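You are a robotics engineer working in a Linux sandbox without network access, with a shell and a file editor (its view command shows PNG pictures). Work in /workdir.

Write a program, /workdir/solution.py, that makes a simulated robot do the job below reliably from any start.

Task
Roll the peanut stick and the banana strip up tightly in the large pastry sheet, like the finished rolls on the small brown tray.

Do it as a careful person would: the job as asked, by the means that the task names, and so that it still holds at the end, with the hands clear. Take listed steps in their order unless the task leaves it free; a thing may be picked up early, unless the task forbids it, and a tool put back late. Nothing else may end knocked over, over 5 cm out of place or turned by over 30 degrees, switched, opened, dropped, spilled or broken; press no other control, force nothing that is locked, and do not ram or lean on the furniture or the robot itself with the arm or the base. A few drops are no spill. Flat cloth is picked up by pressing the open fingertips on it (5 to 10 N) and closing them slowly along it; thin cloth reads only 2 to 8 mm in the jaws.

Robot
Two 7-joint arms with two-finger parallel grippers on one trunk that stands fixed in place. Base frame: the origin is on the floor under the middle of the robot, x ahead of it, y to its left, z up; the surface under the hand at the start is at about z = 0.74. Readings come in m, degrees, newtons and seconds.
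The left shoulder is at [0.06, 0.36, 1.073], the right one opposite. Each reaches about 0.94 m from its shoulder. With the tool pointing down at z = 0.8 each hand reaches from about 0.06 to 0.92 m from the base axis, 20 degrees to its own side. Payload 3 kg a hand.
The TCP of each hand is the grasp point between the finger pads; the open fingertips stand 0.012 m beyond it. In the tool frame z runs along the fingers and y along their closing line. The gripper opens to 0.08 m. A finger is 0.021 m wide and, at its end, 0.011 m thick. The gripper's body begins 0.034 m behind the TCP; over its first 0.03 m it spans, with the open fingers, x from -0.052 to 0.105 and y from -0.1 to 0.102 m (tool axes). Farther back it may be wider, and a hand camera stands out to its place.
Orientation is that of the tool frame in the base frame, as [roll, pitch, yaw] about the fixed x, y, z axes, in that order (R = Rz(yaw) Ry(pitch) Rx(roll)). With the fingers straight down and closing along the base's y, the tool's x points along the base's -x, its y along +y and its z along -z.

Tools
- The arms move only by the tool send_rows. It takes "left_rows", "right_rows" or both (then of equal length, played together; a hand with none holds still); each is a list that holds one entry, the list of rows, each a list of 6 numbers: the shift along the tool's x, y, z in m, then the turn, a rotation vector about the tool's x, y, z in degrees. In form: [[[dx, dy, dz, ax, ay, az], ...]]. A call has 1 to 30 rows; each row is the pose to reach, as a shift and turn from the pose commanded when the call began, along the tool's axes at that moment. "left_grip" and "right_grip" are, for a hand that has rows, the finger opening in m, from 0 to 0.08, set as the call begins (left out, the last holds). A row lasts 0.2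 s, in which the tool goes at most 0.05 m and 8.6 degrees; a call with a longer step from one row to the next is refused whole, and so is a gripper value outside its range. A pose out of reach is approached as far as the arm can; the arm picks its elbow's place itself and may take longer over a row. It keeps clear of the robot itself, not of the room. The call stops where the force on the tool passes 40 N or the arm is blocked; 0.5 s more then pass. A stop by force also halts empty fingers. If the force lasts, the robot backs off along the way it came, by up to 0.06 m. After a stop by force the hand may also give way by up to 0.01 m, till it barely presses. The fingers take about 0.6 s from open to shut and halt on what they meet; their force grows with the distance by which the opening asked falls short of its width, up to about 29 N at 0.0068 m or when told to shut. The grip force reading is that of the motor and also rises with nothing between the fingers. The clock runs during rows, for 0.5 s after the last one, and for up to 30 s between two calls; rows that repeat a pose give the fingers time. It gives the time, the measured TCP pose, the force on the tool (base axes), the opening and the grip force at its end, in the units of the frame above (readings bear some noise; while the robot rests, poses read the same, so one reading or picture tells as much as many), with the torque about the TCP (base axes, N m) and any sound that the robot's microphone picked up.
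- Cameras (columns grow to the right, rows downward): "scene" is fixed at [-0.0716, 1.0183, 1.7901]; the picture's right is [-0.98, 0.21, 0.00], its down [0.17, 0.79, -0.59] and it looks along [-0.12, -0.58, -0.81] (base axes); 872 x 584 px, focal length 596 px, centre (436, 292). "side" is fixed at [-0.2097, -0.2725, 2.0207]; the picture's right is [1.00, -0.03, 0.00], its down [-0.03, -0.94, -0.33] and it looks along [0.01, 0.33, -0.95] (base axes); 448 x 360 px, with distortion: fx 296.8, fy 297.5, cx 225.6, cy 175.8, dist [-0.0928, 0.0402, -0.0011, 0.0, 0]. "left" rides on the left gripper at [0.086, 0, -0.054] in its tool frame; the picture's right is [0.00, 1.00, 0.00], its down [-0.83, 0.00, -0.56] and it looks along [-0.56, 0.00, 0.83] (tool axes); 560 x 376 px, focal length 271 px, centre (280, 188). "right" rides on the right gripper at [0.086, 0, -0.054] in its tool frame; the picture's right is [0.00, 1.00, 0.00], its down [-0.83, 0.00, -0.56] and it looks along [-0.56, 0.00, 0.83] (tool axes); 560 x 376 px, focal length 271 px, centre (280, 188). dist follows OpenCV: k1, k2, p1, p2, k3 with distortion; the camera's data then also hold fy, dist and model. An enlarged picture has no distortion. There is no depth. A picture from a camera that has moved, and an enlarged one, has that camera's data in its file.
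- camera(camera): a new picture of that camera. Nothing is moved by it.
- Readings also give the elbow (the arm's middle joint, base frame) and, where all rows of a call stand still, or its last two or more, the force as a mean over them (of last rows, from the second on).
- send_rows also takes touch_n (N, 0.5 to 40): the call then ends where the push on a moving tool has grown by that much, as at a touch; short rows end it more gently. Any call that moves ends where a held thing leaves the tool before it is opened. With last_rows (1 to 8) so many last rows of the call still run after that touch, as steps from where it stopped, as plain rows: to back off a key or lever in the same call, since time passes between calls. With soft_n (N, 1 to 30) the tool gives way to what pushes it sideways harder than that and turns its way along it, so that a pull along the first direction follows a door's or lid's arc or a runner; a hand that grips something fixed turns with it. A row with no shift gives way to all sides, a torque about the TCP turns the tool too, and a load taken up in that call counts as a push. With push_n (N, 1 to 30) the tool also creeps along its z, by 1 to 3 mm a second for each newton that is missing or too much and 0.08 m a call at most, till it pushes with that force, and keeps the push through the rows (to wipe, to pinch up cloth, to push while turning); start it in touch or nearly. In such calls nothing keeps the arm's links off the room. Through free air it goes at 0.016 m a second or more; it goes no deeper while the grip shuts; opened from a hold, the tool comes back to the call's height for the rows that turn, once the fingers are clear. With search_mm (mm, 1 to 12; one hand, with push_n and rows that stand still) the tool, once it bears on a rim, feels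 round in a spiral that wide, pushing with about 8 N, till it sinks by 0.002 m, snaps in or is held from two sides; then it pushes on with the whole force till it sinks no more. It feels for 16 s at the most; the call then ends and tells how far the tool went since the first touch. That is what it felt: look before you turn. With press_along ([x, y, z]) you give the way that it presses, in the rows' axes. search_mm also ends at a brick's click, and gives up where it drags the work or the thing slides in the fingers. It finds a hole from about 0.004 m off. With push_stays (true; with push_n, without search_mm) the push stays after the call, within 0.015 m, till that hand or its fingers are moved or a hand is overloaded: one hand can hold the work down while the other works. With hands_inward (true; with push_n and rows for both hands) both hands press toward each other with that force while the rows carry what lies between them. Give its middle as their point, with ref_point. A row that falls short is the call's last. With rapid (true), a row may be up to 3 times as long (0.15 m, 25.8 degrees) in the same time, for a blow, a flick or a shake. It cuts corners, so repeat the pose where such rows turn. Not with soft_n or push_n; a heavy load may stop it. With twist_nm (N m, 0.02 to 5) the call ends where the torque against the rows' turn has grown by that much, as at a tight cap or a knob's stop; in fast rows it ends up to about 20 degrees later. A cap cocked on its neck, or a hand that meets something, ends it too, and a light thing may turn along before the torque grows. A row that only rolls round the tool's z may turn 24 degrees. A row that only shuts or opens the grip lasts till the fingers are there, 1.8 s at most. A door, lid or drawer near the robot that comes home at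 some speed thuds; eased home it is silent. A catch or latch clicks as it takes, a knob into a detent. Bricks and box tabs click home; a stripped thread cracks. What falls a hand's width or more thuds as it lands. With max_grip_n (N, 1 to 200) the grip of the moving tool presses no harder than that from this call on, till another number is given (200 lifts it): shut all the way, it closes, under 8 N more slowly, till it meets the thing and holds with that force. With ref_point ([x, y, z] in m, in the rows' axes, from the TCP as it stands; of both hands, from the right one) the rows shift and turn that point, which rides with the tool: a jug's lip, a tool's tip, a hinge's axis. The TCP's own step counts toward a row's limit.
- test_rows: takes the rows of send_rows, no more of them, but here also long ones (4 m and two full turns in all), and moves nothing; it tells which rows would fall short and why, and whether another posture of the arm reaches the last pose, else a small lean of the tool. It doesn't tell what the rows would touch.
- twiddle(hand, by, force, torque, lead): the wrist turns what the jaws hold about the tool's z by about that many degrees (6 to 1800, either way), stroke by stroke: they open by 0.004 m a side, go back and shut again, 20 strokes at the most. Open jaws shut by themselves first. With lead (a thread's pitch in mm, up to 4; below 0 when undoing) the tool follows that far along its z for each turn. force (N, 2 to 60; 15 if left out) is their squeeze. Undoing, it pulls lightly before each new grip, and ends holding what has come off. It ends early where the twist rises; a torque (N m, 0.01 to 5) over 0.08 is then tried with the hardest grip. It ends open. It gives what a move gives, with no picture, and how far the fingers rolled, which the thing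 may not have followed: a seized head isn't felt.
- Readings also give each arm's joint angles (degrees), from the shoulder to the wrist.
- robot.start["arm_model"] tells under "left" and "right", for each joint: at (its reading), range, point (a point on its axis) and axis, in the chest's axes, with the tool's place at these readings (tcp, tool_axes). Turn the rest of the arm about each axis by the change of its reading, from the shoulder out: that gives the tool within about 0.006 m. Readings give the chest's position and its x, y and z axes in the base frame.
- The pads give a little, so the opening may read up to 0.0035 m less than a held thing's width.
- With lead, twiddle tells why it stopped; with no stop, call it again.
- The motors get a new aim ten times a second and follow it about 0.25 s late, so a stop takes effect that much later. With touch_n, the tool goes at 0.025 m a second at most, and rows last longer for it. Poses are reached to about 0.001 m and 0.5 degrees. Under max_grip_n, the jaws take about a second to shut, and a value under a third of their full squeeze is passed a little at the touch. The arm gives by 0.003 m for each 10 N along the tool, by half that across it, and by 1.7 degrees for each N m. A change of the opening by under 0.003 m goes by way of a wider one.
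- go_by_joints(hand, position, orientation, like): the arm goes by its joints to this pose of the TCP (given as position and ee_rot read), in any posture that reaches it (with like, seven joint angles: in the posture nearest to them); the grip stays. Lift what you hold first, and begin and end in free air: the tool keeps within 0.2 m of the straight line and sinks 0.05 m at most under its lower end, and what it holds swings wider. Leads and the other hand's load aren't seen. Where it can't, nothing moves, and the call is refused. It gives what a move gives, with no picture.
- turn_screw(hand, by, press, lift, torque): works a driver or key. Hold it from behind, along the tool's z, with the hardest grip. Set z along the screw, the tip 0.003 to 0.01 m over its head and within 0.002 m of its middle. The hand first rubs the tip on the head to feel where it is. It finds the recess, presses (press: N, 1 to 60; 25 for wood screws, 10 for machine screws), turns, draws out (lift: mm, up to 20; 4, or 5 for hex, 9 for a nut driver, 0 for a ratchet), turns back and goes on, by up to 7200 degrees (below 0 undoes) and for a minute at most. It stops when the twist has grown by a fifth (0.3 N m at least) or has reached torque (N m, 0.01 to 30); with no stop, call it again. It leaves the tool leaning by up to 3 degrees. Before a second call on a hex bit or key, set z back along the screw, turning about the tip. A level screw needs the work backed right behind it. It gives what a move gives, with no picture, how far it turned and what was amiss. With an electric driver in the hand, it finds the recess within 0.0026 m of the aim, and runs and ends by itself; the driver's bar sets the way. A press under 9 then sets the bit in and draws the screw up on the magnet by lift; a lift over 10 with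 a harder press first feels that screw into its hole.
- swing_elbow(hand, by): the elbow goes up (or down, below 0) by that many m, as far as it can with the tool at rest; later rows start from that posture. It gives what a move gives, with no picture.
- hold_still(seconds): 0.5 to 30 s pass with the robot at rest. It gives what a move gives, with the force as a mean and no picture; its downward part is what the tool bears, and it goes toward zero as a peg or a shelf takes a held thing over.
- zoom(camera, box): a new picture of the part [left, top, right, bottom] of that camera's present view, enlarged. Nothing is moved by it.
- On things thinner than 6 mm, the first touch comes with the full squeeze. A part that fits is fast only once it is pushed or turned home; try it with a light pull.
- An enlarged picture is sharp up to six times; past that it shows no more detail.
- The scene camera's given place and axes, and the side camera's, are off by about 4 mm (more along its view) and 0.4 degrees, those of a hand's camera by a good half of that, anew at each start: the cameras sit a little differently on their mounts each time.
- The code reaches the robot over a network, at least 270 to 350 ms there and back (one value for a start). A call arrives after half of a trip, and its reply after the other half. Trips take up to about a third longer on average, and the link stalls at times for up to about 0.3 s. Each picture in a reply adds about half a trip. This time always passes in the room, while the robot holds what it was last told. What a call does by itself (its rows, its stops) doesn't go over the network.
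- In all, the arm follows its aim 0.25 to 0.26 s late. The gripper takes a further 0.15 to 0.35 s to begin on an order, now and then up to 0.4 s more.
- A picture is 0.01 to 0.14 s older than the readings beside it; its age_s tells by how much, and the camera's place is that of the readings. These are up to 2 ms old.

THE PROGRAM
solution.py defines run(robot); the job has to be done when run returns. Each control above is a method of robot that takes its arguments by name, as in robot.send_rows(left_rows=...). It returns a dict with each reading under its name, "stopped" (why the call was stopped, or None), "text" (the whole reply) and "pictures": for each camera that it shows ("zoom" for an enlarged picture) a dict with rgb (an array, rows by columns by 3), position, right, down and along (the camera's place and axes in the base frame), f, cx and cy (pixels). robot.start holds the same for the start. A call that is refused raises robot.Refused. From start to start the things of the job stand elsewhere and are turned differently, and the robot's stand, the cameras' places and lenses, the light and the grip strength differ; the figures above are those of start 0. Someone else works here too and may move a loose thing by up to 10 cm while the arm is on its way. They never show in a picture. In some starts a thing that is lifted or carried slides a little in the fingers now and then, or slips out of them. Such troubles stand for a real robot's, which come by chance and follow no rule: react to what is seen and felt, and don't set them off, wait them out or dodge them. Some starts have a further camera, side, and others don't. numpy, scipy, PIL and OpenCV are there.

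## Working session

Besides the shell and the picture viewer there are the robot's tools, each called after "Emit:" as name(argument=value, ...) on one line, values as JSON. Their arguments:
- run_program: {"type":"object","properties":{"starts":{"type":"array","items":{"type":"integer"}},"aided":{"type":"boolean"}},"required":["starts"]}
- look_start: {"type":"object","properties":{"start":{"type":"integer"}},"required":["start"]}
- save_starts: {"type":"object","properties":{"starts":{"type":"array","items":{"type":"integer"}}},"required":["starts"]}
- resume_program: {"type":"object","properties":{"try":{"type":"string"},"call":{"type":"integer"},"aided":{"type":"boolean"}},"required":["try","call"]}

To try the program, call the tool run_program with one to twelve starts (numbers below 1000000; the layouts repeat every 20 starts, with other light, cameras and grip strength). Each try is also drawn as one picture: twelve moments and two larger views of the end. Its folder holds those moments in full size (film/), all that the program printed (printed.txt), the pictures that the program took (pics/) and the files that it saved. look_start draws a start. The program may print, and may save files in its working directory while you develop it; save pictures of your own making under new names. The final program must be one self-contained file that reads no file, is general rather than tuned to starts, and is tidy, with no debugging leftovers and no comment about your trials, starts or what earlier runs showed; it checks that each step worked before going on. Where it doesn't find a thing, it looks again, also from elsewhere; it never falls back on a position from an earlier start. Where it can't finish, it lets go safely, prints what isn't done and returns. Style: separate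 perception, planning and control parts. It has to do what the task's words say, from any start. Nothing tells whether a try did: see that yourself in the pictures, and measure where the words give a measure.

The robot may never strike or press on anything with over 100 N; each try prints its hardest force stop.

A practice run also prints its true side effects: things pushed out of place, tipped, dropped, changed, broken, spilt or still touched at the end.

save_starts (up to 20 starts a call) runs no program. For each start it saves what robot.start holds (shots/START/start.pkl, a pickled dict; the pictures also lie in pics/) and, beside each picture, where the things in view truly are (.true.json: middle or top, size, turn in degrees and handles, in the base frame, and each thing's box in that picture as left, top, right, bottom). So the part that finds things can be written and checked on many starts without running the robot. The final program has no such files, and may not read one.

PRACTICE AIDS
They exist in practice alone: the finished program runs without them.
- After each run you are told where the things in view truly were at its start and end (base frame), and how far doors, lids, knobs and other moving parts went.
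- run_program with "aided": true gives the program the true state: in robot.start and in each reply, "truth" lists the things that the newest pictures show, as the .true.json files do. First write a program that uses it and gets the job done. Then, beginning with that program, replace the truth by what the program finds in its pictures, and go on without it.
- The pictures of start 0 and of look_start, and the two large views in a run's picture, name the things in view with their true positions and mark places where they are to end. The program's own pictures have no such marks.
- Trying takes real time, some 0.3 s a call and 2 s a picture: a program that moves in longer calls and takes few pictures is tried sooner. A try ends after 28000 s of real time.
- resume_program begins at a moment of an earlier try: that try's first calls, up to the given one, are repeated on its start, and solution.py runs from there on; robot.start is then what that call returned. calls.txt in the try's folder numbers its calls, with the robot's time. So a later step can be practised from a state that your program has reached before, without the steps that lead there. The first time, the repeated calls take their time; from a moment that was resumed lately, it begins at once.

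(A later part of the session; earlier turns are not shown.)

View /workdir/dev/m_scene.png

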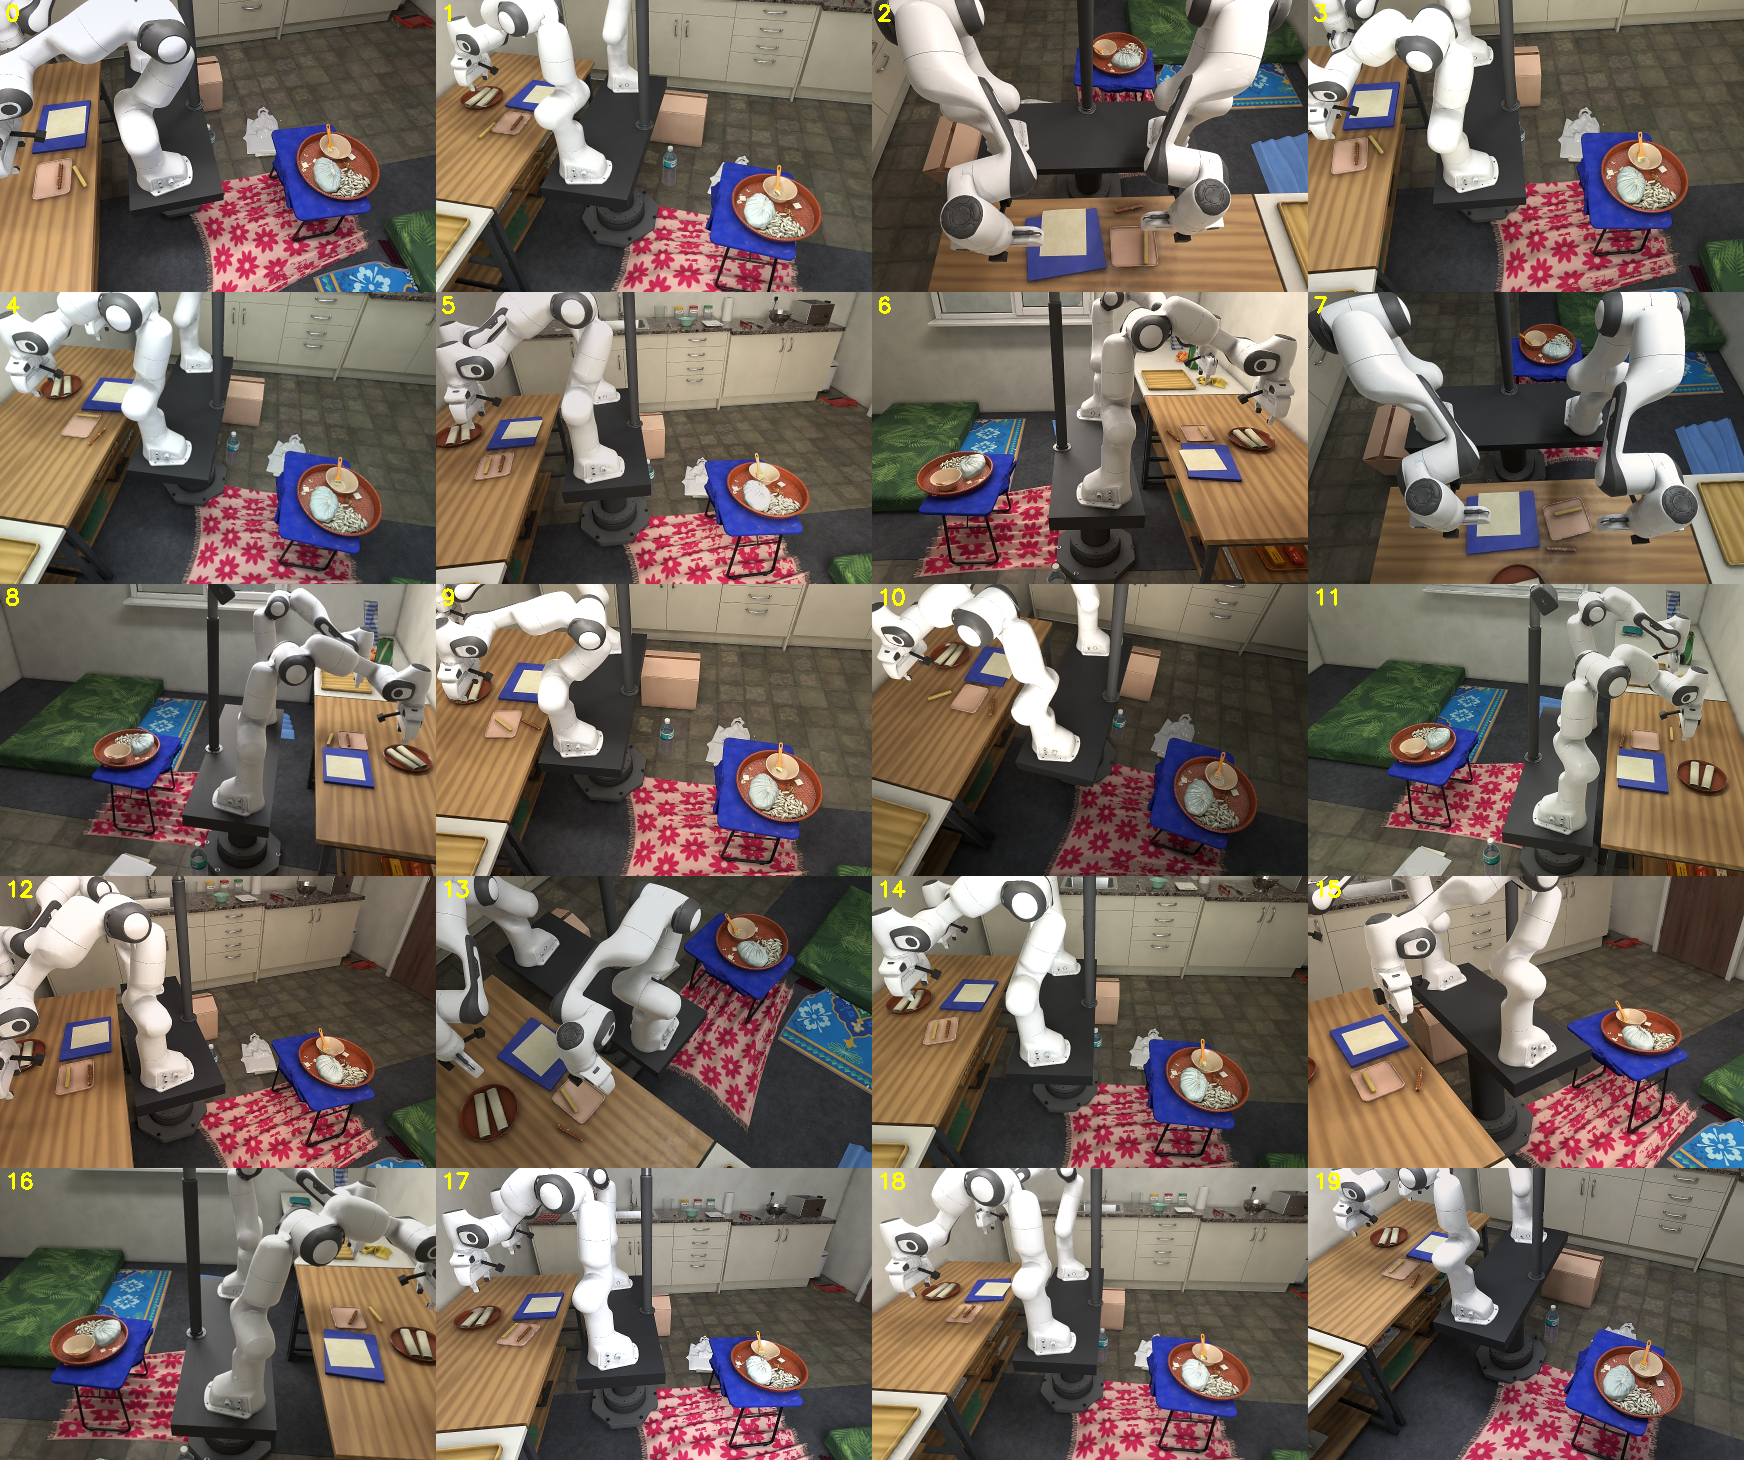

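View /workdir/dev/m_left.png

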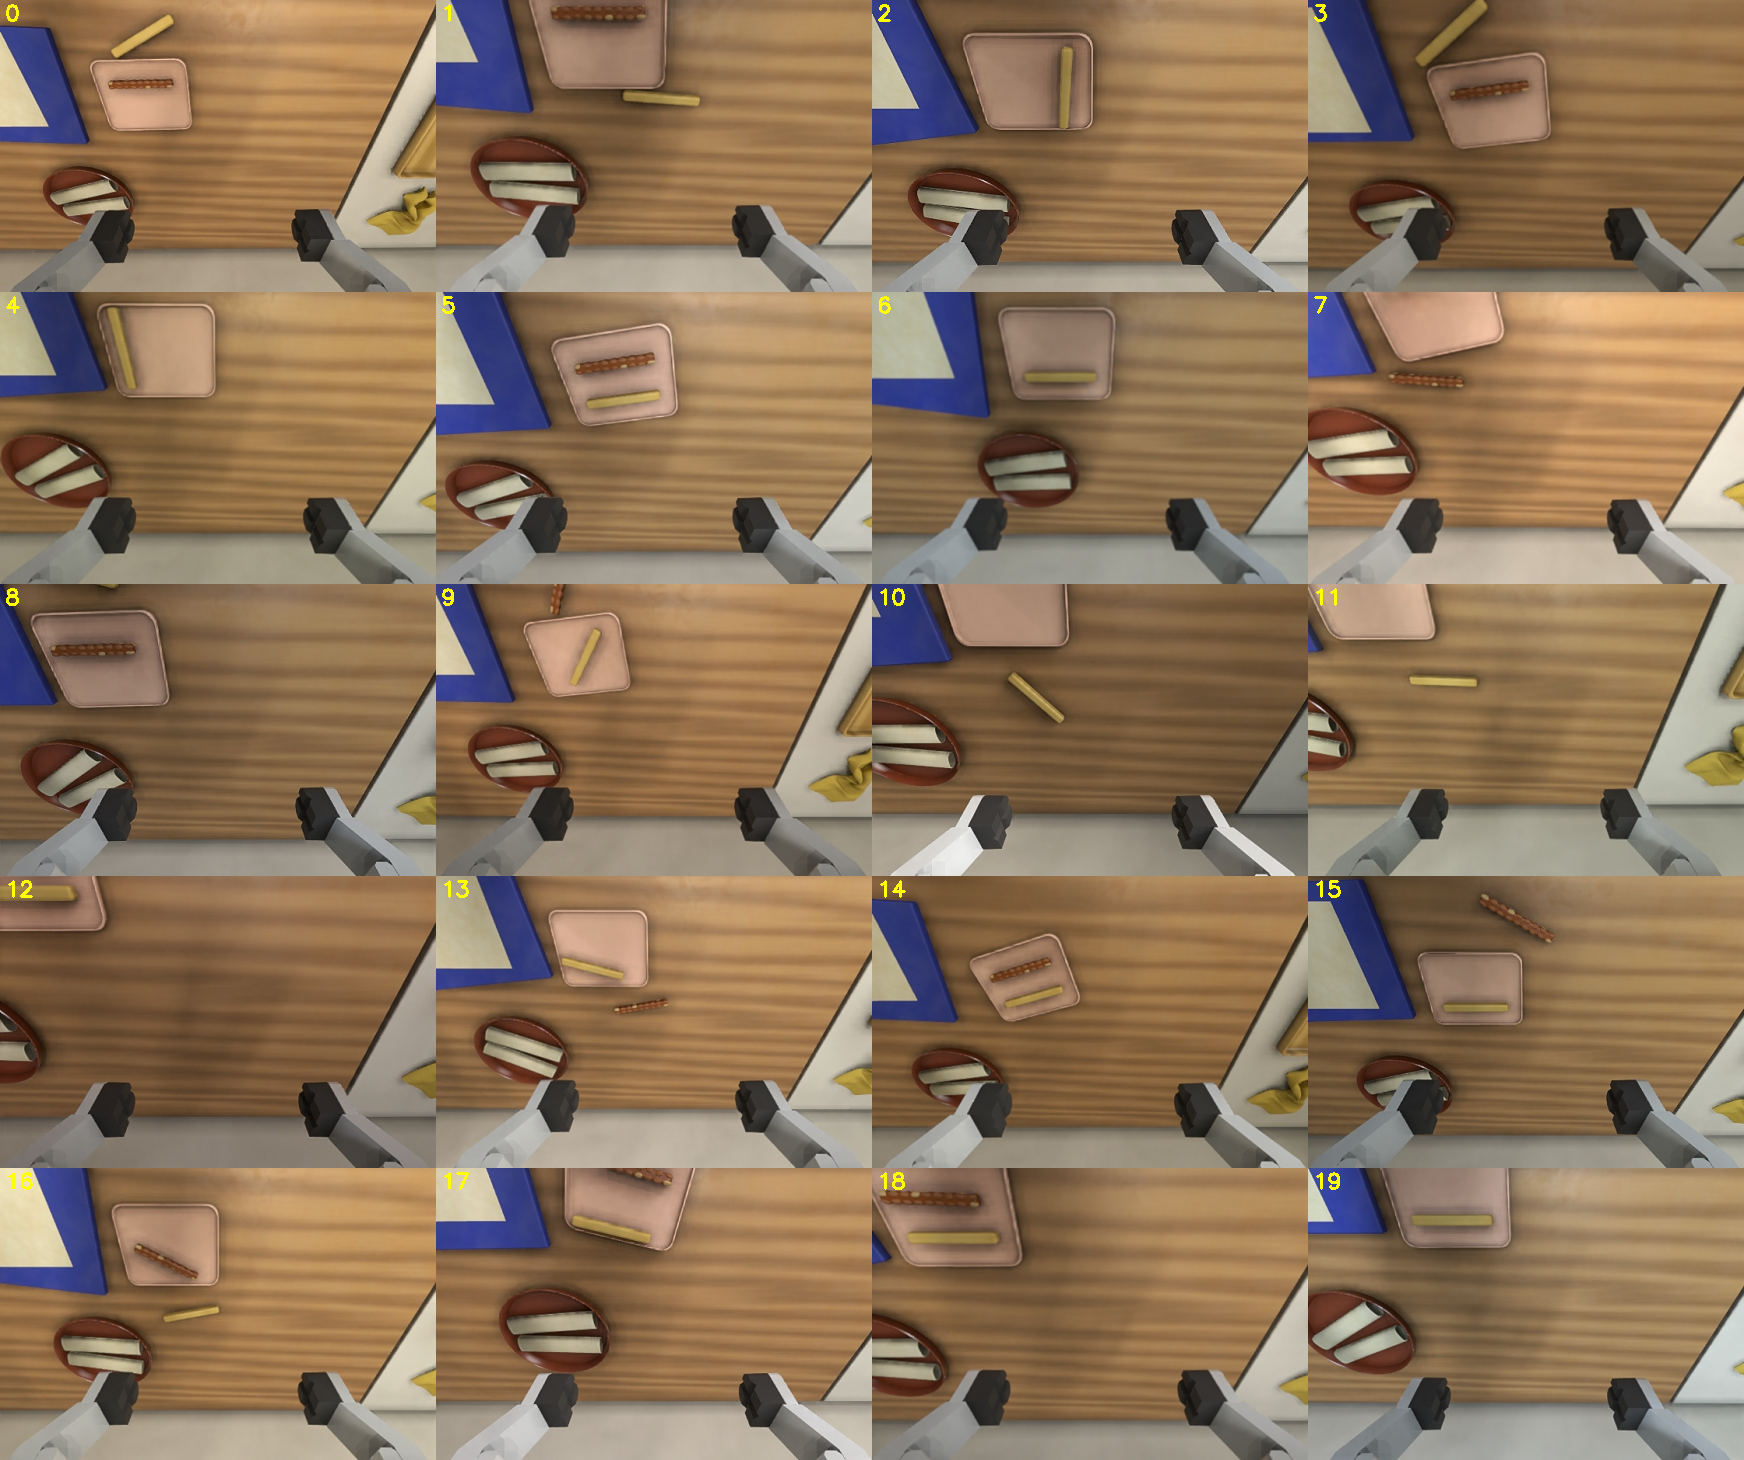

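```bash
python3 -c "import mujoco; print(mujoco.__version__)"
```

```text
3.10.0
```

```bash
cd /workdir; cat > dev/lib.py <<'EOF'
import numpy as np, cv2, time
from scipy.spatial.transform import Rotation as Rot, Slerp

DOWN = np.diag([-1., 1., -1.])
def rz(a): return Rot.from_euler('z', a, degrees=True).as_matrix()
def ry(a): return Rot.from_euler('y', a, degrees=True).as_matrix()
def rx(a): return Rot.from_euler('x', a, degrees=True).as_matrix()
def down(yaw=0): return rz(yaw) @ DOWN

class Bot:
    def __init__(s, robot):
        s.r = robot; s.last = robot.start; s.n = 0
        s.cmd = {h: s.meas(h) for h in ('left', 'right')}
    def meas(s, h):
        return np.array(s.last[h + '_position'], float), Rot.from_euler('xyz', s.last[h + '_ee_rot'], degrees=True).as_matrix()
    def path(s, h, wps, step=0.045, astep=8.0):
        p0, R0 = s.cmd[h]; out = []
        for p, R in wps:
            p = np.array(p, float)
            rv = Rot.from_matrix(R0.T @ R).as_rotvec()
            n = max(1, int(np.ceil(np.linalg.norm(p - p0) / step)), int(np.ceil(np.degrees(np.linalg.norm(rv)) / astep)))
            for i in range(1, n + 1):
                out.append((p0 + (p - p0) * i / n, R0 @ Rot.from_rotvec(rv * i / n).as_matrix()))
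            p0, R0 = p, R
        return out
    def send(s, paths, grips={}, **kw):
        n = max(len(p) for p in paths.values())
        paths = {h: p + [p[-1]] * (n - len(p)) for h, p in paths.items()}
        k = 0
        while k < n:
            m = min(30, n - k)
            for h, pa in paths.items():
                for j in range(m):
                    if np.degrees(np.linalg.norm(Rot.from_matrix(s.cmd[h][1].T @ pa[k + j][1]).as_rotvec())) > 170: m = j; break
            a = dict(kw)
            for h, pa in paths.items():
                p0, R0 = s.cmd[h]
                a[h + '_rows'] = [[[float(x) for x in np.r_[R0.T @ (p - p0), Rot.from_matrix(R0.T @ R).as_rotvec(degrees=True)]] for p, R in pa[k:k + m]]]
                if grips.get(h) is not None: a[h + '_grip'] = float(grips[h])
            s.last = s.r.send_rows(**a)
            if s.last['stopped'] or 'push_n' in kw:
                if s.last['stopped']: print('STOP', s.last['stopped'])
                for h in paths: s.cmd[h] = s.meas(h)
                if s.last['stopped']: return s.last
            else:
                for h, pa in paths.items(): s.cmd[h] = pa[k + m - 1]
            k += m
        return s.last
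    def go(s, h, p=None, R=None, grip=None, step=0.045, astep=8.0, hold=0, **kw):
        p = s.cmd[h][0] if p is None else p
        R = s.cmd[h][1] if R is None else R
        pa = s.path(h, [(p, R)], step, astep)
        return s.send({h: pa + [pa[-1]] * hold}, {h: grip}, **kw)
    def via(s, h, wps, grip=None, step=0.045, astep=8.0, hold=0, **kw):
        pa = s.path(h, wps, step, astep)
        return s.send({h: pa + [pa[-1]] * hold}, {h: grip}, **kw)
    def rep(s, h, tag=''):
        l = s.last
        print(f"[{l['t']:.1f}] {tag} {h} p", l[h + '_position'], l[h + '_ee_rot'], 'F', l[h + '_force'], 'w', l[h + '_grip_width'], 'gf', l[h + '_grip_force'], 'err mm', np.round(1000 * (s.meas(h)[0] - s.cmd[h][0]), 1))
    def shot(s, cam, name, box=None):
        if box is None: r = s.r.camera(camera=cam); pic = r['pictures'][cam]
        else: r = s.r.zoom(camera=cam, box=box); pic = r['pictures']['zoom']
        s.n += 1
        cv2.imwrite(f'x{s.n:02d}_{name}.png', pic['rgb'][..., ::-1])
        if 'truth' in r: s.truth = r['truth']
        return pic
def thing(truth, name):
    if isinstance(truth, dict): truth = truth['things']
    return [t for t in truth if t['name'] == name][0]
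def look_pose(target, dist, az, el, roll_flip=False):
    """tool pose whose camera looks at target from dist, heading az (deg, direction of view), pitch el below the horizon"""
    a = np.array([np.cos(np.radians(az)) * np.cos(np.radians(el)), np.sin(np.radians(az)) * np.cos(np.radians(el)), -np.sin(np.radians(el))])
    R = rz(az) @ ry(el - 55.7) @ DOWN
    cam = np.array(target) - dist * a
    return cam - R @ np.array([0.086, 0, -0.054]), R
EOF
cat > dev/e1.py <<'EOF'
def run(robot):
    b = Bot(robot)
    print(robot.start['truth'])
    T = robot.start['truth']
    tray = np.array(thing(T, 'small brown tray')['centre'])
    t0=time.time()
    p, R = look_pose(tray, 0.22, 0, 60)
    b.go('right', p, R); b.rep('right')
    print(b.last['text']); print(list(b.last.keys()), list(b.last['pictures']))
    b.shot('right', 'tray')
    p, R = look_pose(tray + [0,-0.06,0], 0.2, 100, 45)
    b.go('right', p, R); b.rep('right')
    b.shot('right', 'tray_end')
    b.shot('right', 'tray_endz', [180,120,380,256])
    sh = np.array(thing(T, 'large pastry sheet')['centre'])
    p, R = look_pose(sh, 0.22, 0, 75)
    b.go('right', p, R); b.rep('right')
    b.shot('right', 'sheet')
    b.go('right', [0.4,-0.25,1.0], down(0))
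    pe = np.array(thing(T, 'peanut stick')['centre'])
    p, R = look_pose(pe+[-0.04,0,0], 0.2, -80, 50)
    b.go('left', p, R); b.rep('left')
    b.shot('left', 'sticks')
    b.shot('left', 'sticksz', [140,90,420,280])
    print(b.truth)
    print(time.time()-t0)
EOF
cat dev/lib.py dev/e1.py > solution.py
```

```text
(no output)
```

Emit:
run_program(starts=[0], aided=true)

```text
start 0: the program ran to its end; ended at 18 s after 11 calls; force stops 0; side effects: none; picture: runs/002_start0/film.png
truly, at the start (base frame, m): large pastry sheet middle [0.429, 0.0, 0.756]; peanut stick middle [0.43, 0.288, 0.752], turned -89.0 degrees; banana strip middle [0.353, 0.304, 0.748], turned -64.0 degrees; blue pastry board middle [0.444, 0.011, 0.748], turned -93.0 degrees; filling dish middle [0.458, 0.289, 0.745], turned -89.0 degrees; finished pastry roll middle [0.704, 0.088, 0.754], turned -73.0 degrees; small brown tray middle [0.734, 0.096, 0.751], turned -76.0 degrees; finished pastry roll middle [0.76, 0.102, 0.754], turned -80.0 degrees
truly, at the end (base frame, m): large pastry sheet middle [0.429, 0.0, 0.756]; peanut stick middle [0.43, 0.288, 0.752], turned -89.0 degrees; banana strip middle [0.353, 0.304, 0.748], turned -64.0 degrees; filling dish middle [0.458, 0.289, 0.745], turned -89.0 degrees; blue pastry board middle [0.444, 0.011, 0.748], turned -93.0 degrees; finished pastry roll middle [0.704, 0.088, 0.754], turned -73.0 degrees; small brown tray middle [0.734, 0.096, 0.751], turned -76.0 degrees
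0.1]
left_torque: [-0.01, -0.01, -0.01]
left_grip_width: 0.0803
left_grip_force: 0.1
left_joint angles: [-10.0, -37.9, -0.7, 152.6, -0.5, 65.3, -10.3]
left_elbow: [-0.0672, 0.3368, 1.3734]
right_position: [0.7052, 0.0973, 0.8818]
right_ee_rot: [-180.0, -4.2, 180.0]
right_force: [0.9, 0.3, 0.2]
right_torque: [0.03, -0.02, 0.01]
right_grip_width: 0.0802
right_grip_force: 0.1
right_joint angles: [30.4, 68.1, 11.3, 37.8, -8.3, 78.2, 37.0]
right_elbow: [0.3301, -0.1811, 1.1178]
right joints allow a turn about the tool's z of: [80.0, -250.0]
chest position: [-0.0002, -0.0001, 1.0728]
chest axes: [[1.0, 0.0, 0.0001], [0.0, 1.0, 0.0], [-0.0001, 0.0, 1.0]]
['stopped', 'text', 't', 'left_position', 'left_ee_rot', 'left_force', 'left_torque', 'left_grip_width', 'left_grip_force', 'left_joint angles', 'left_elbow', 'right_position', 'right_ee_rot', 'right_force', 'right_torque', 'right_grip_width', 'right_grip_force', 'right_joint angles', 'right_elbow', "right joints allow a turn about the tool's z of", 'chest position', 'chest axes', 'truth', 'pictures'] []
[6.3]  right p [0.742, -0.0108, 0.856] [-179.8, 10.8, -79.9] F [0.5, -0.1, 0.2] w 0.0802 gf 0.1 err mm [-0.1 -0.6  0.7]
[10.8]  right p [0.4357, -0.0006, 0.8884] [179.9, -19.2, 179.8] F [1.3, 0.3, 0.4] w 0.0802 gf 0.0 err mm [ 0.3 -0.6 -0.7]
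[16.5]  left p [0.3822, 0.3251, 0.859] [-180.0, 5.5, 100.0] F [-0.2, 0.7, 0.0] w 0.0803 gf 0.1 err mm [-1.3  0.1 -1. ]
[{'name': 'large pastry sheet', 'centre': [0.429, 0.0, 0.756], 'corners': [[0.514, -0.085, 0.756], [0.514, 0.085, 0.756], [0.344, 0.085, 0.756], [0.344, -0.085, 0.756]], 'top_z': 0.756}, {'name': 'peanut stick', 'centre': [0.43, 0.288, 0.752], 'size': [0.12, 0.016, 0.016], 'yaw': -89.0, 'tilt': 0, 'foot_top_z': [0.744, 0.76]}, {'name': 'banana strip', 'centre': [0.353, 0.304, 0.748], 'size': [0.12, 0.016, 0.016], 'yaw': -64.0, 'tilt': 0, 'foot_top_z': [0.74, 0.756]}, {'name': 'filling dish', 'centre': [0.458, 0.289, 0.745], 'size': [0.17, 0.14, 0.01], 'yaw': -89.0, 'tilt': 0, 'foot_top_z': [0.74, 0.75]}, {'name': 'blue pastry board', 'centre': [0.444, 0.011, 0.748], 'size': [0.28, 0.22, 0.016], 'yaw': -93.0, 'tilt': 0, 'foot_top_z': [0.74, 0.756]}, {'name': 'finished pastry roll', 'centre': [0.704, 0.088, 0.754], 'size': [0.17, 0.036, 0.02], 'yaw': -73.0, 'tilt': 2, 'foot_top_z': [0.743, 0.765]}, {'name': 'small brown tray', 'centre': [0.734, 0.096, 0.751], 'size': [0.22, 0.22, 0.023], 'yaw': -76.0, 'tilt': 0, 'foot_top_z': [0.74, 0.763]}]
16.888042211532593
```

```bash
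cd /workdir; ls -R runs/002_start0; cat runs/002_start0/calls.txt; cat > dev/mont.py <<'EOF'
import sys,glob,cv2,numpy as np,os
def mont(files,out,cols=3,w=560,h=376):
    ims=[]
    for f in files:
        im=cv2.imread(f); s=min(w/im.shape[1],h/im.shape[0]); im=cv2.resize(im,None,fx=s,fy=s,interpolation=cv2.INTER_AREA)
        c=np.zeros((h,w,3),np.uint8); c[:im.shape[0],:im.shape[1]]=im
        cv2.putText(c,os.path.basename(f)[:-4],(4,16),0,0.55,(0,255,255),2); ims.append(c)
    while len(ims)%cols: ims.append(np.zeros((h,w,3),np.uint8))
    cv2.imwrite(out,np.vstack([np.hstack(ims[i:i+cols]) for i in range(0,len(ims),cols)]))
if __name__=='__main__':
    d=sys.argv[1] if len(sys.argv)>1 and sys.argv[1]!='last' else sorted(glob.glob('runs/*'))[-1]
    cols=int(sys.argv[2]) if len(sys.argv)>2 else 3
    w=int(sys.argv[3]) if len(sys.argv)>3 else 480
    fs=sorted(glob.glob(d+'/x*.png')+glob.glob(d+'/*/x*.png'))
    if len(sys.argv)>4: fs=eval('fs['+sys.argv[4]+']')
    print(d,len(fs)); mont(fs,'dev/m.png',cols,w,int(w*376/560))
EOF
python3 dev/mont.py last 3 560
```

```text
runs/002_start0:
calls.txt
film
film.png
pics
printed.txt
solution.py
x01_tray.png
x02_tray_end.png
x03_tray_endz.png
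x04_sheet.png
x05_sticks.png
x06_sticksz.png

runs/002_start0/film:
00_0s.png
01_0s.png
02_6s.png
03_6s.png
04_6s.png
05_6s.png
06_14s.png
07_14s.png
08_14s.png
09_14s.png
10_18s.png
11_18s.png

runs/002_start0/pics:
000_left.json
000_left.png
000_right.json
000_right.png
000_scene.json
000_scene.png
000_side.json
000_side.png
002_right.json
002_right.png
005_right.json
005_right.png
006_zoom.json
006_zoom.png
008_right.json
008_right.png
012_left.json
012_left.png
013_zoom.json
013_zoom.png
1 2.4 s send_rows
2 2.7 s camera
3 6.3 s send_rows
4 6.7 s camera
5 7.2 s zoom
6 10.8 s send_rows
7 11.1 s camera
8 13.5 s send_rows
9 16.5 s send_rows
10 16.8 s camera
11 17.3 s zoom
runs/002_start0 6
```

View /workdir/dev/m.png

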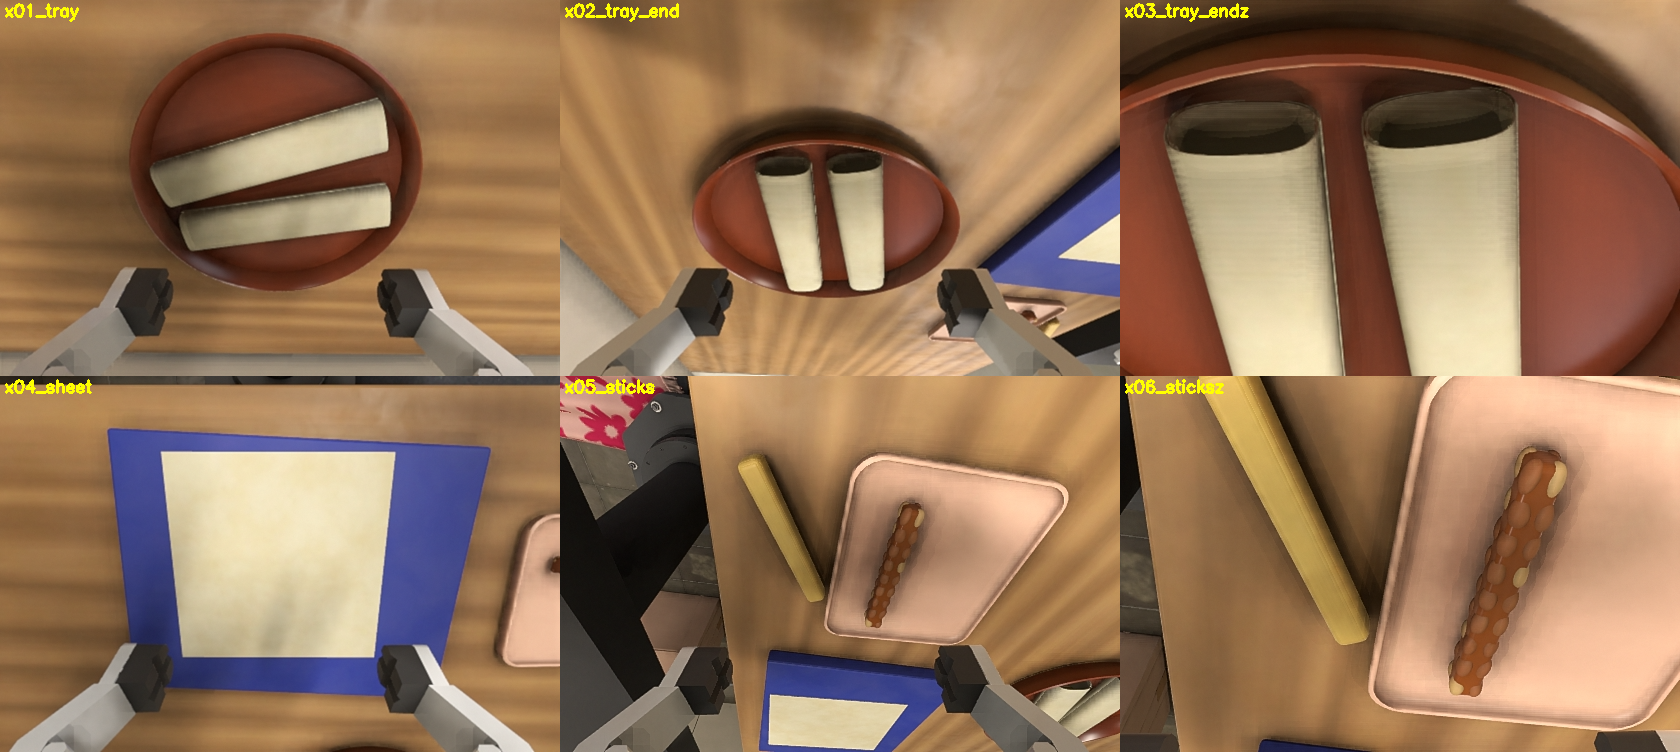

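View /workdir/runs/002_start0/film.png

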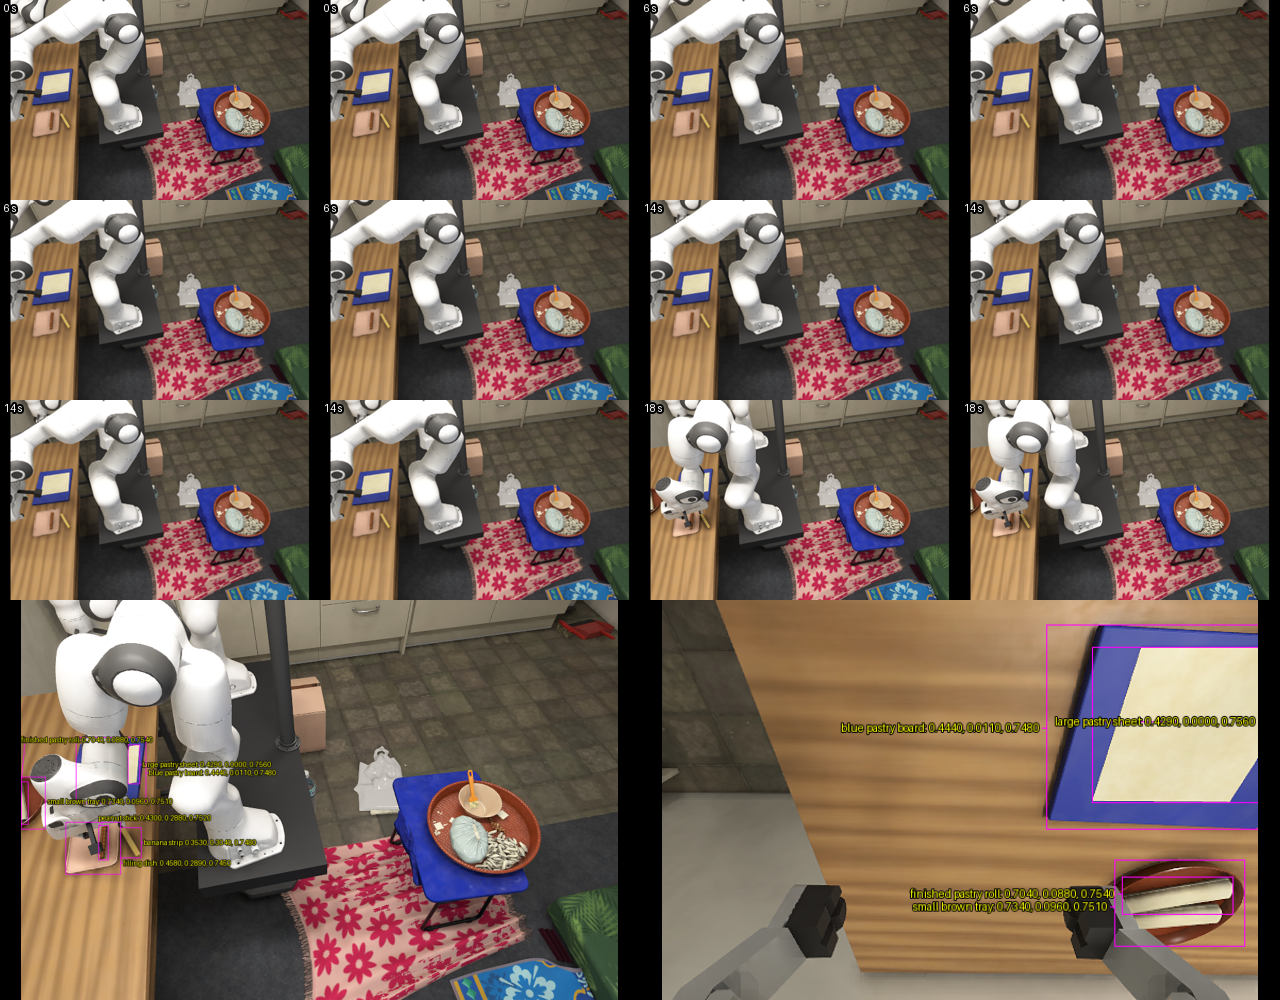

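```bash
cd /workdir; cat >> dev/lib.py <<'EOF'

def wrap90(a): return (a + 90) % 180 - 90
def place_stick(b, t, dest, h='left'):
    c = np.array(t['centre']); yaw = t['yaw']
    # tool x along the stick
    y = min([yaw + k * 180 for k in (-2, -1, 0, 1, 2)], key=lambda a: abs(a + 70))
    b.go(h, c + [0, 0, 0.08], down(y), grip=0.04)
    b.go(h, c + [0, 0, 0.006], step=0.02)
    b.go(h, grip=0.0, max_grip_n=12); b.rep(h, 'grasp')
    b.via(h, [(c + [0, 0, 0.06], down(y)), (np.array(dest) + [0, 0, 0.06], down(-90))])
    b.go(h, np.array(dest) + [0, 0, 0.0065], step=0.015); b.rep(h, 'put')
    b.go(h, grip=0.022)
    b.go(h, np.array(dest) + [0, 0, 0.07], step=0.03)
def show(b):
    for t in b.last.get('truth', []) or getattr(b,'truth',[]):
        if t['name'] in ('large pastry sheet', 'peanut stick', 'banana strip'): print('    ', {k: v for k, v in t.items() if k not in ('size', 'box')})
EOF
cat > dev/e2.py <<'EOF'
def run(robot):
    b = Bot(robot); T = robot.start['truth']
    t0=time.time()
    sh = np.array(thing(T, 'large pastry sheet')['centre']); x0 = sh[0]-0.085; y0=sh[1]; z0=0.756
    b.go('right', [0.4,-0.35,1.0], down(90))
    place_stick(b, thing(T,'peanut stick'), [x0+0.055, y0, z0+0.009])
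    place_stick(b, thing(T,'banana strip'), [x0+0.09, y0, z0+0.009])
    p, R = look_pose([x0+0.05,y0+0.03,z0+0.01], 0.25, -90, 35)
    print(p)
    b.go('left', [p[0],0.3,0.9], down(-90), grip=0.08)
    b.go('left', p, R); b.rep('left')
    b.shot('left','placed'); show(b)
    print(time.time()-t0)
    b.go('right', [x0+0.012, y0, z0+0.05], down(90), grip=0.03)
    b.go('right', [x0+0.012, y0, z0+0.016], step=0.02); b.rep('right')
    b.go('right', push_n=6, hold=5); b.rep('right','press')
    b.shot('left','press',[140,90,420,280])
    b.go('right', push_n=6, hold=5, grip=0.0, max_grip_n=15); b.rep('right','pinch')
    b.shot('left','pinch',[140,90,420,280])
    b.shot('right','pinch')
    b.go('right', [x0+0.02, y0, z0+0.04], down(90), step=0.005); b.rep('right','lift')
    b.shot('left','lift',[140,90,420,280])
    b.shot('right','lift'); show(b)
    b.go('right', [x0+0.08, y0, z0+0.04], down(90), step=0.005); b.rep('right','over')
    b.shot('left','over',[140,90,420,280])
    b.shot('right','over'); show(b)
    b.go('right', grip=0.03)
    b.go('right', [x0+0.08, y0-0.05, z0+0.12], down(90), step=0.02); b.rep('right','over')
    b.shot('left','rel',[140,90,420,280])
    b.shot('right','rel'); show(b)
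    print(time.time()-t0)
EOF
cat dev/lib.py dev/e2.py > solution.py
```

```text
(no output)
```

Emit:
run_program(starts=[0], aided=true)

```text
start 0: the program ran to its end; ended at 64 s after 35 calls; force stops 0; side effects: none; picture: runs/003_start0/film.png
truly, at the start (base frame, m): large pastry sheet middle [0.429, 0.0, 0.756]; peanut stick middle [0.43, 0.288, 0.752], turned -89.0 degrees; banana strip middle [0.353, 0.304, 0.748], turned -64.0 degrees; blue pastry board middle [0.444, 0.011, 0.748], turned -93.0 degrees; filling dish middle [0.458, 0.289, 0.745], turned -89.0 degrees; finished pastry roll middle [0.704, 0.088, 0.754], turned -73.0 degrees; small brown tray middle [0.734, 0.096, 0.751], turned -76.0 degrees; finished pastry roll middle [0.76, 0.102, 0.754], turned -80.0 degrees
truly, at the end (base frame, m): large pastry sheet middle [0.428, 0.0, 0.756]; peanut stick middle [0.398, 0.0, 0.765], turned -90.0 degrees; banana strip middle [0.435, -0.003, 0.765], turned -90.0 degrees; blue pastry board middle [0.444, 0.011, 0.748], turned -93.0 degrees; filling dish middle [0.458, 0.289, 0.745], turned -89.0 degrees; finished pastry roll middle [0.704, 0.088, 0.754], turned -73.0 degrees; small brown tray middle [0.734, 0.096, 0.751], turned -76.0 degrees; finished pastry roll middle [0.76, 0.102, 0.754], turned -80.0 degrees
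0.0798 gf 0.1 err mm [ 1.1  4.3 -0.6]
     {'name': 'large pastry sheet', 'centre': [0.429, 0.0, 0.756], 'corners': [[0.514, -0.085, 0.756], [0.514, 0.085, 0.756], [0.344, 0.085, 0.756], [0.344, -0.085, 0.756]], 'top_z': 0.756}
     {'name': 'peanut stick', 'centre': [0.398, 0.0, 0.765], 'yaw': -90.0, 'tilt': 0, 'foot_top_z': [0.757, 0.773]}
     {'name': 'banana strip', 'centre': [0.435, -0.003, 0.765], 'yaw': -90.0, 'tilt': 0, 'foot_top_z': [0.757, 0.773]}
60.103209018707275
[42.0]  right p [0.356, -0.0008, 0.7721] [180.0, 0.1, -89.9] F [-0.4, 0.3, 1.8] w 0.0305 gf 0.2 err mm [ 0.  -0.8  0.1]
[44.0] press right p [0.3568, -0.0008, 0.7691] [-179.8, 0.1, -89.9] F [-0.9, -1.7, 5.1] w 0.03 gf 0.1 err mm [0. 0. 0.]
[51.4] pinch right p [0.3571, -0.0004, 0.7692] [-179.7, 0.2, -90.0] F [0.6, 0.5, 7.5] w 0.0 gf 0.6 err mm [0. 0. 0.]
[54.5] lift right p [0.3634, -0.0006, 0.7928] [179.7, -0.2, -90.0] F [-0.7, 0.2, 0.0] w 0.0 gf 0.1 err mm [-0.6 -0.6 -3.2]
     {'name': 'large pastry sheet', 'centre': [0.428, 0.0, 0.756], 'corners': [[0.513, -0.085, 0.756], [0.513, 0.085, 0.756], [0.343, 0.083, 0.756], [0.342, -0.082, 0.756]], 'top_z': 0.756}
     {'name': 'peanut stick', 'centre': [0.398, 0.0, 0.765], 'yaw': -90.0, 'tilt': 0, 'foot_top_z': [0.757, 0.773]}
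     {'name': 'banana strip', 'centre': [0.435, -0.003, 0.765], 'yaw': -90.0, 'tilt': 0, 'foot_top_z': [0.757, 0.773]}
[58.8] over right p [0.4239, -0.0, 0.7917] [179.6, -0.2, -90.0] F [-0.8, 0.5, 0.3] w 0.0 gf 0.0 err mm [-0.1 -0.  -4.3]
     {'name': 'large pastry sheet', 'centre': [0.428, 0.0, 0.756], 'corners': [[0.513, -0.085, 0.756], [0.513, 0.085, 0.756], [0.343, 0.083, 0.756], [0.342, -0.082, 0.756]], 'top_z': 0.756}
     {'name': 'peanut stick', 'centre': [0.398, 0.0, 0.765], 'yaw': -90.0, 'tilt': 0, 'foot_top_z': [0.757, 0.773]}
     {'name': 'banana strip', 'centre': [0.435, -0.003, 0.765], 'yaw': -90.0, 'tilt': 0, 'foot_top_z': [0.757, 0.773]}
[63.1] over right p [0.423, -0.0503, 0.8735] [179.7, -0.1, -90.0] F [0.4, 0.7, 0.3] w 0.0298 gf 0.1 err mm [-1.  -0.3 -2.5]
     {'name': 'large pastry sheet', 'centre': [0.428, 0.0, 0.756], 'corners': [[0.513, -0.085, 0.756], [0.513, 0.085, 0.756], [0.343, 0.083, 0.756], [0.342, -0.082, 0.756]], 'top_z': 0.756}
     {'name': 'peanut stick', 'centre': [0.398, 0.0, 0.765], 'yaw': -90.0, 'tilt': 0, 'foot_top_z': [0.757, 0.773]}
     {'name': 'banana strip', 'centre': [0.435, -0.003, 0.765], 'yaw': -90.0, 'tilt': 0, 'foot_top_z': [0.757, 0.773]}
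138.36315250396729
```

```bash
cd /workdir; d=$(ls -d runs/*|tail -1); cat $d/printed.txt; python3 dev/mont.py last 3 560
```

```text
[10.6] grasp left p [0.43, 0.2871, 0.7574] [-179.9, -0.1, 91.1] F [0.5, 0.5, 0.3] w 0.015 gf 10.5 err mm [ 0.  -0.9 -0.6]
[14.9] put left p [0.3982, -0.0009, 0.771] [180.0, 0.1, 90.2] F [-0.3, 0.1, 0.1] w 0.015 gf 11.2 err mm [-0.8 -0.9 -0.5]
[24.8] grasp left p [0.3526, 0.3052, 0.7525] [-179.9, -0.2, 115.8] F [0.7, -0.9, -0.4] w 0.0152 gf 11.4 err mm [-0.4  1.2 -1.5]
[29.3] put left p [0.4351, -0.0019, 0.7716] [179.8, 0.2, 90.2] F [2.4, -2.0, 2.7] w 0.0147 gf 10.6 err mm [ 1.1 -1.9  0.1]
[0.394      0.13525218 0.88927897]
[37.6]  left p [0.3951, 0.1396, 0.8887] [-179.9, 20.8, 90.3] F [0.3, 0.4, -0.2] w 0.0798 gf 0.1 err mm [ 1.1  4.3 -0.6]
     {'name': 'large pastry sheet', 'centre': [0.429, 0.0, 0.756], 'corners': [[0.514, -0.085, 0.756], [0.514, 0.085, 0.756], [0.344, 0.085, 0.756], [0.344, -0.085, 0.756]], 'top_z': 0.756}
     {'name': 'peanut stick', 'centre': [0.398, 0.0, 0.765], 'yaw': -90.0, 'tilt': 0, 'foot_top_z': [0.757, 0.773]}
     {'name': 'banana strip', 'centre': [0.435, -0.003, 0.765], 'yaw': -90.0, 'tilt': 0, 'foot_top_z': [0.757, 0.773]}
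60.103209018707275
[42.0]  right p [0.356, -0.0008, 0.7721] [180.0, 0.1, -89.9] F [-0.4, 0.3, 1.8] w 0.0305 gf 0.2 err mm [ 0.  -0.8  0.1]
[44.0] press right p [0.3568, -0.0008, 0.7691] [-179.8, 0.1, -89.9] F [-0.9, -1.7, 5.1] w 0.03 gf 0.1 err mm [0. 0. 0.]
[51.4] pinch right p [0.3571, -0.0004, 0.7692] [-179.7, 0.2, -90.0] F [0.6, 0.5, 7.5] w 0.0 gf 0.6 err mm [0. 0. 0.]
[54.5] lift right p [0.3634, -0.0006, 0.7928] [179.7, -0.2, -90.0] F [-0.7, 0.2, 0.0] w 0.0 gf 0.1 err mm [-0.6 -0.6 -3.2]
     {'name': 'large pastry sheet', 'centre': [0.428, 0.0, 0.756], 'corners': [[0.513, -0.085, 0.756], [0.513, 0.085, 0.756], [0.343, 0.083, 0.756], [0.342, -0.082, 0.756]], 'top_z': 0.756}
     {'name': 'peanut stick', 'centre': [0.398, 0.0, 0.765], 'yaw': -90.0, 'tilt': 0, 'foot_top_z': [0.757, 0.773]}
     {'name': 'banana strip', 'centre': [0.435, -0.003, 0.765], 'yaw': -90.0, 'tilt': 0, 'foot_top_z': [0.757, 0.773]}
[58.8] over right p [0.4239, -0.0, 0.7917] [179.6, -0.2, -90.0] F [-0.8, 0.5, 0.3] w 0.0 gf 0.0 err mm [-0.1 -0.  -4.3]
     {'name': 'large pastry sheet', 'centre': [0.428, 0.0, 0.756], 'corners': [[0.513, -0.085, 0.756], [0.513, 0.085, 0.756], [0.343, 0.083, 0.756], [0.342, -0.082, 0.756]], 'top_z': 0.756}
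     {'name': 'peanut stick', 'centre': [0.398, 0.0, 0.765], 'yaw': -90.0, 'tilt': 0, 'foot_top_z': [0.757, 0.773]}
     {'name': 'banana strip', 'centre': [0.435, -0.003, 0.765], 'yaw': -90.0, 'tilt': 0, 'foot_top_z': [0.757, 0.773]}
[63.1] over right p [0.423, -0.0503, 0.8735] [179.7, -0.1, -90.0] F [0.4, 0.7, 0.3] w 0.0298 gf 0.1 err mm [-1.  -0.3 -2.5]
     {'name': 'large pastry sheet', 'centre': [0.428, 0.0, 0.756], 'corners': [[0.513, -0.085, 0.756], [0.513, 0.085, 0.756], [0.343, 0.083, 0.756], [0.342, -0.082, 0.756]], 'top_z': 0.756}
     {'name': 'peanut stick', 'centre': [0.398, 0.0, 0.765], 'yaw': -90.0, 'tilt': 0, 'foot_top_z': [0.757, 0.773]}
     {'name': 'banana strip', 'centre': [0.435, -0.003, 0.765], 'yaw': -90.0, 'tilt': 0, 'foot_top_z': [0.757, 0.773]}
138.36315250396729
runs/003_start0 10
```

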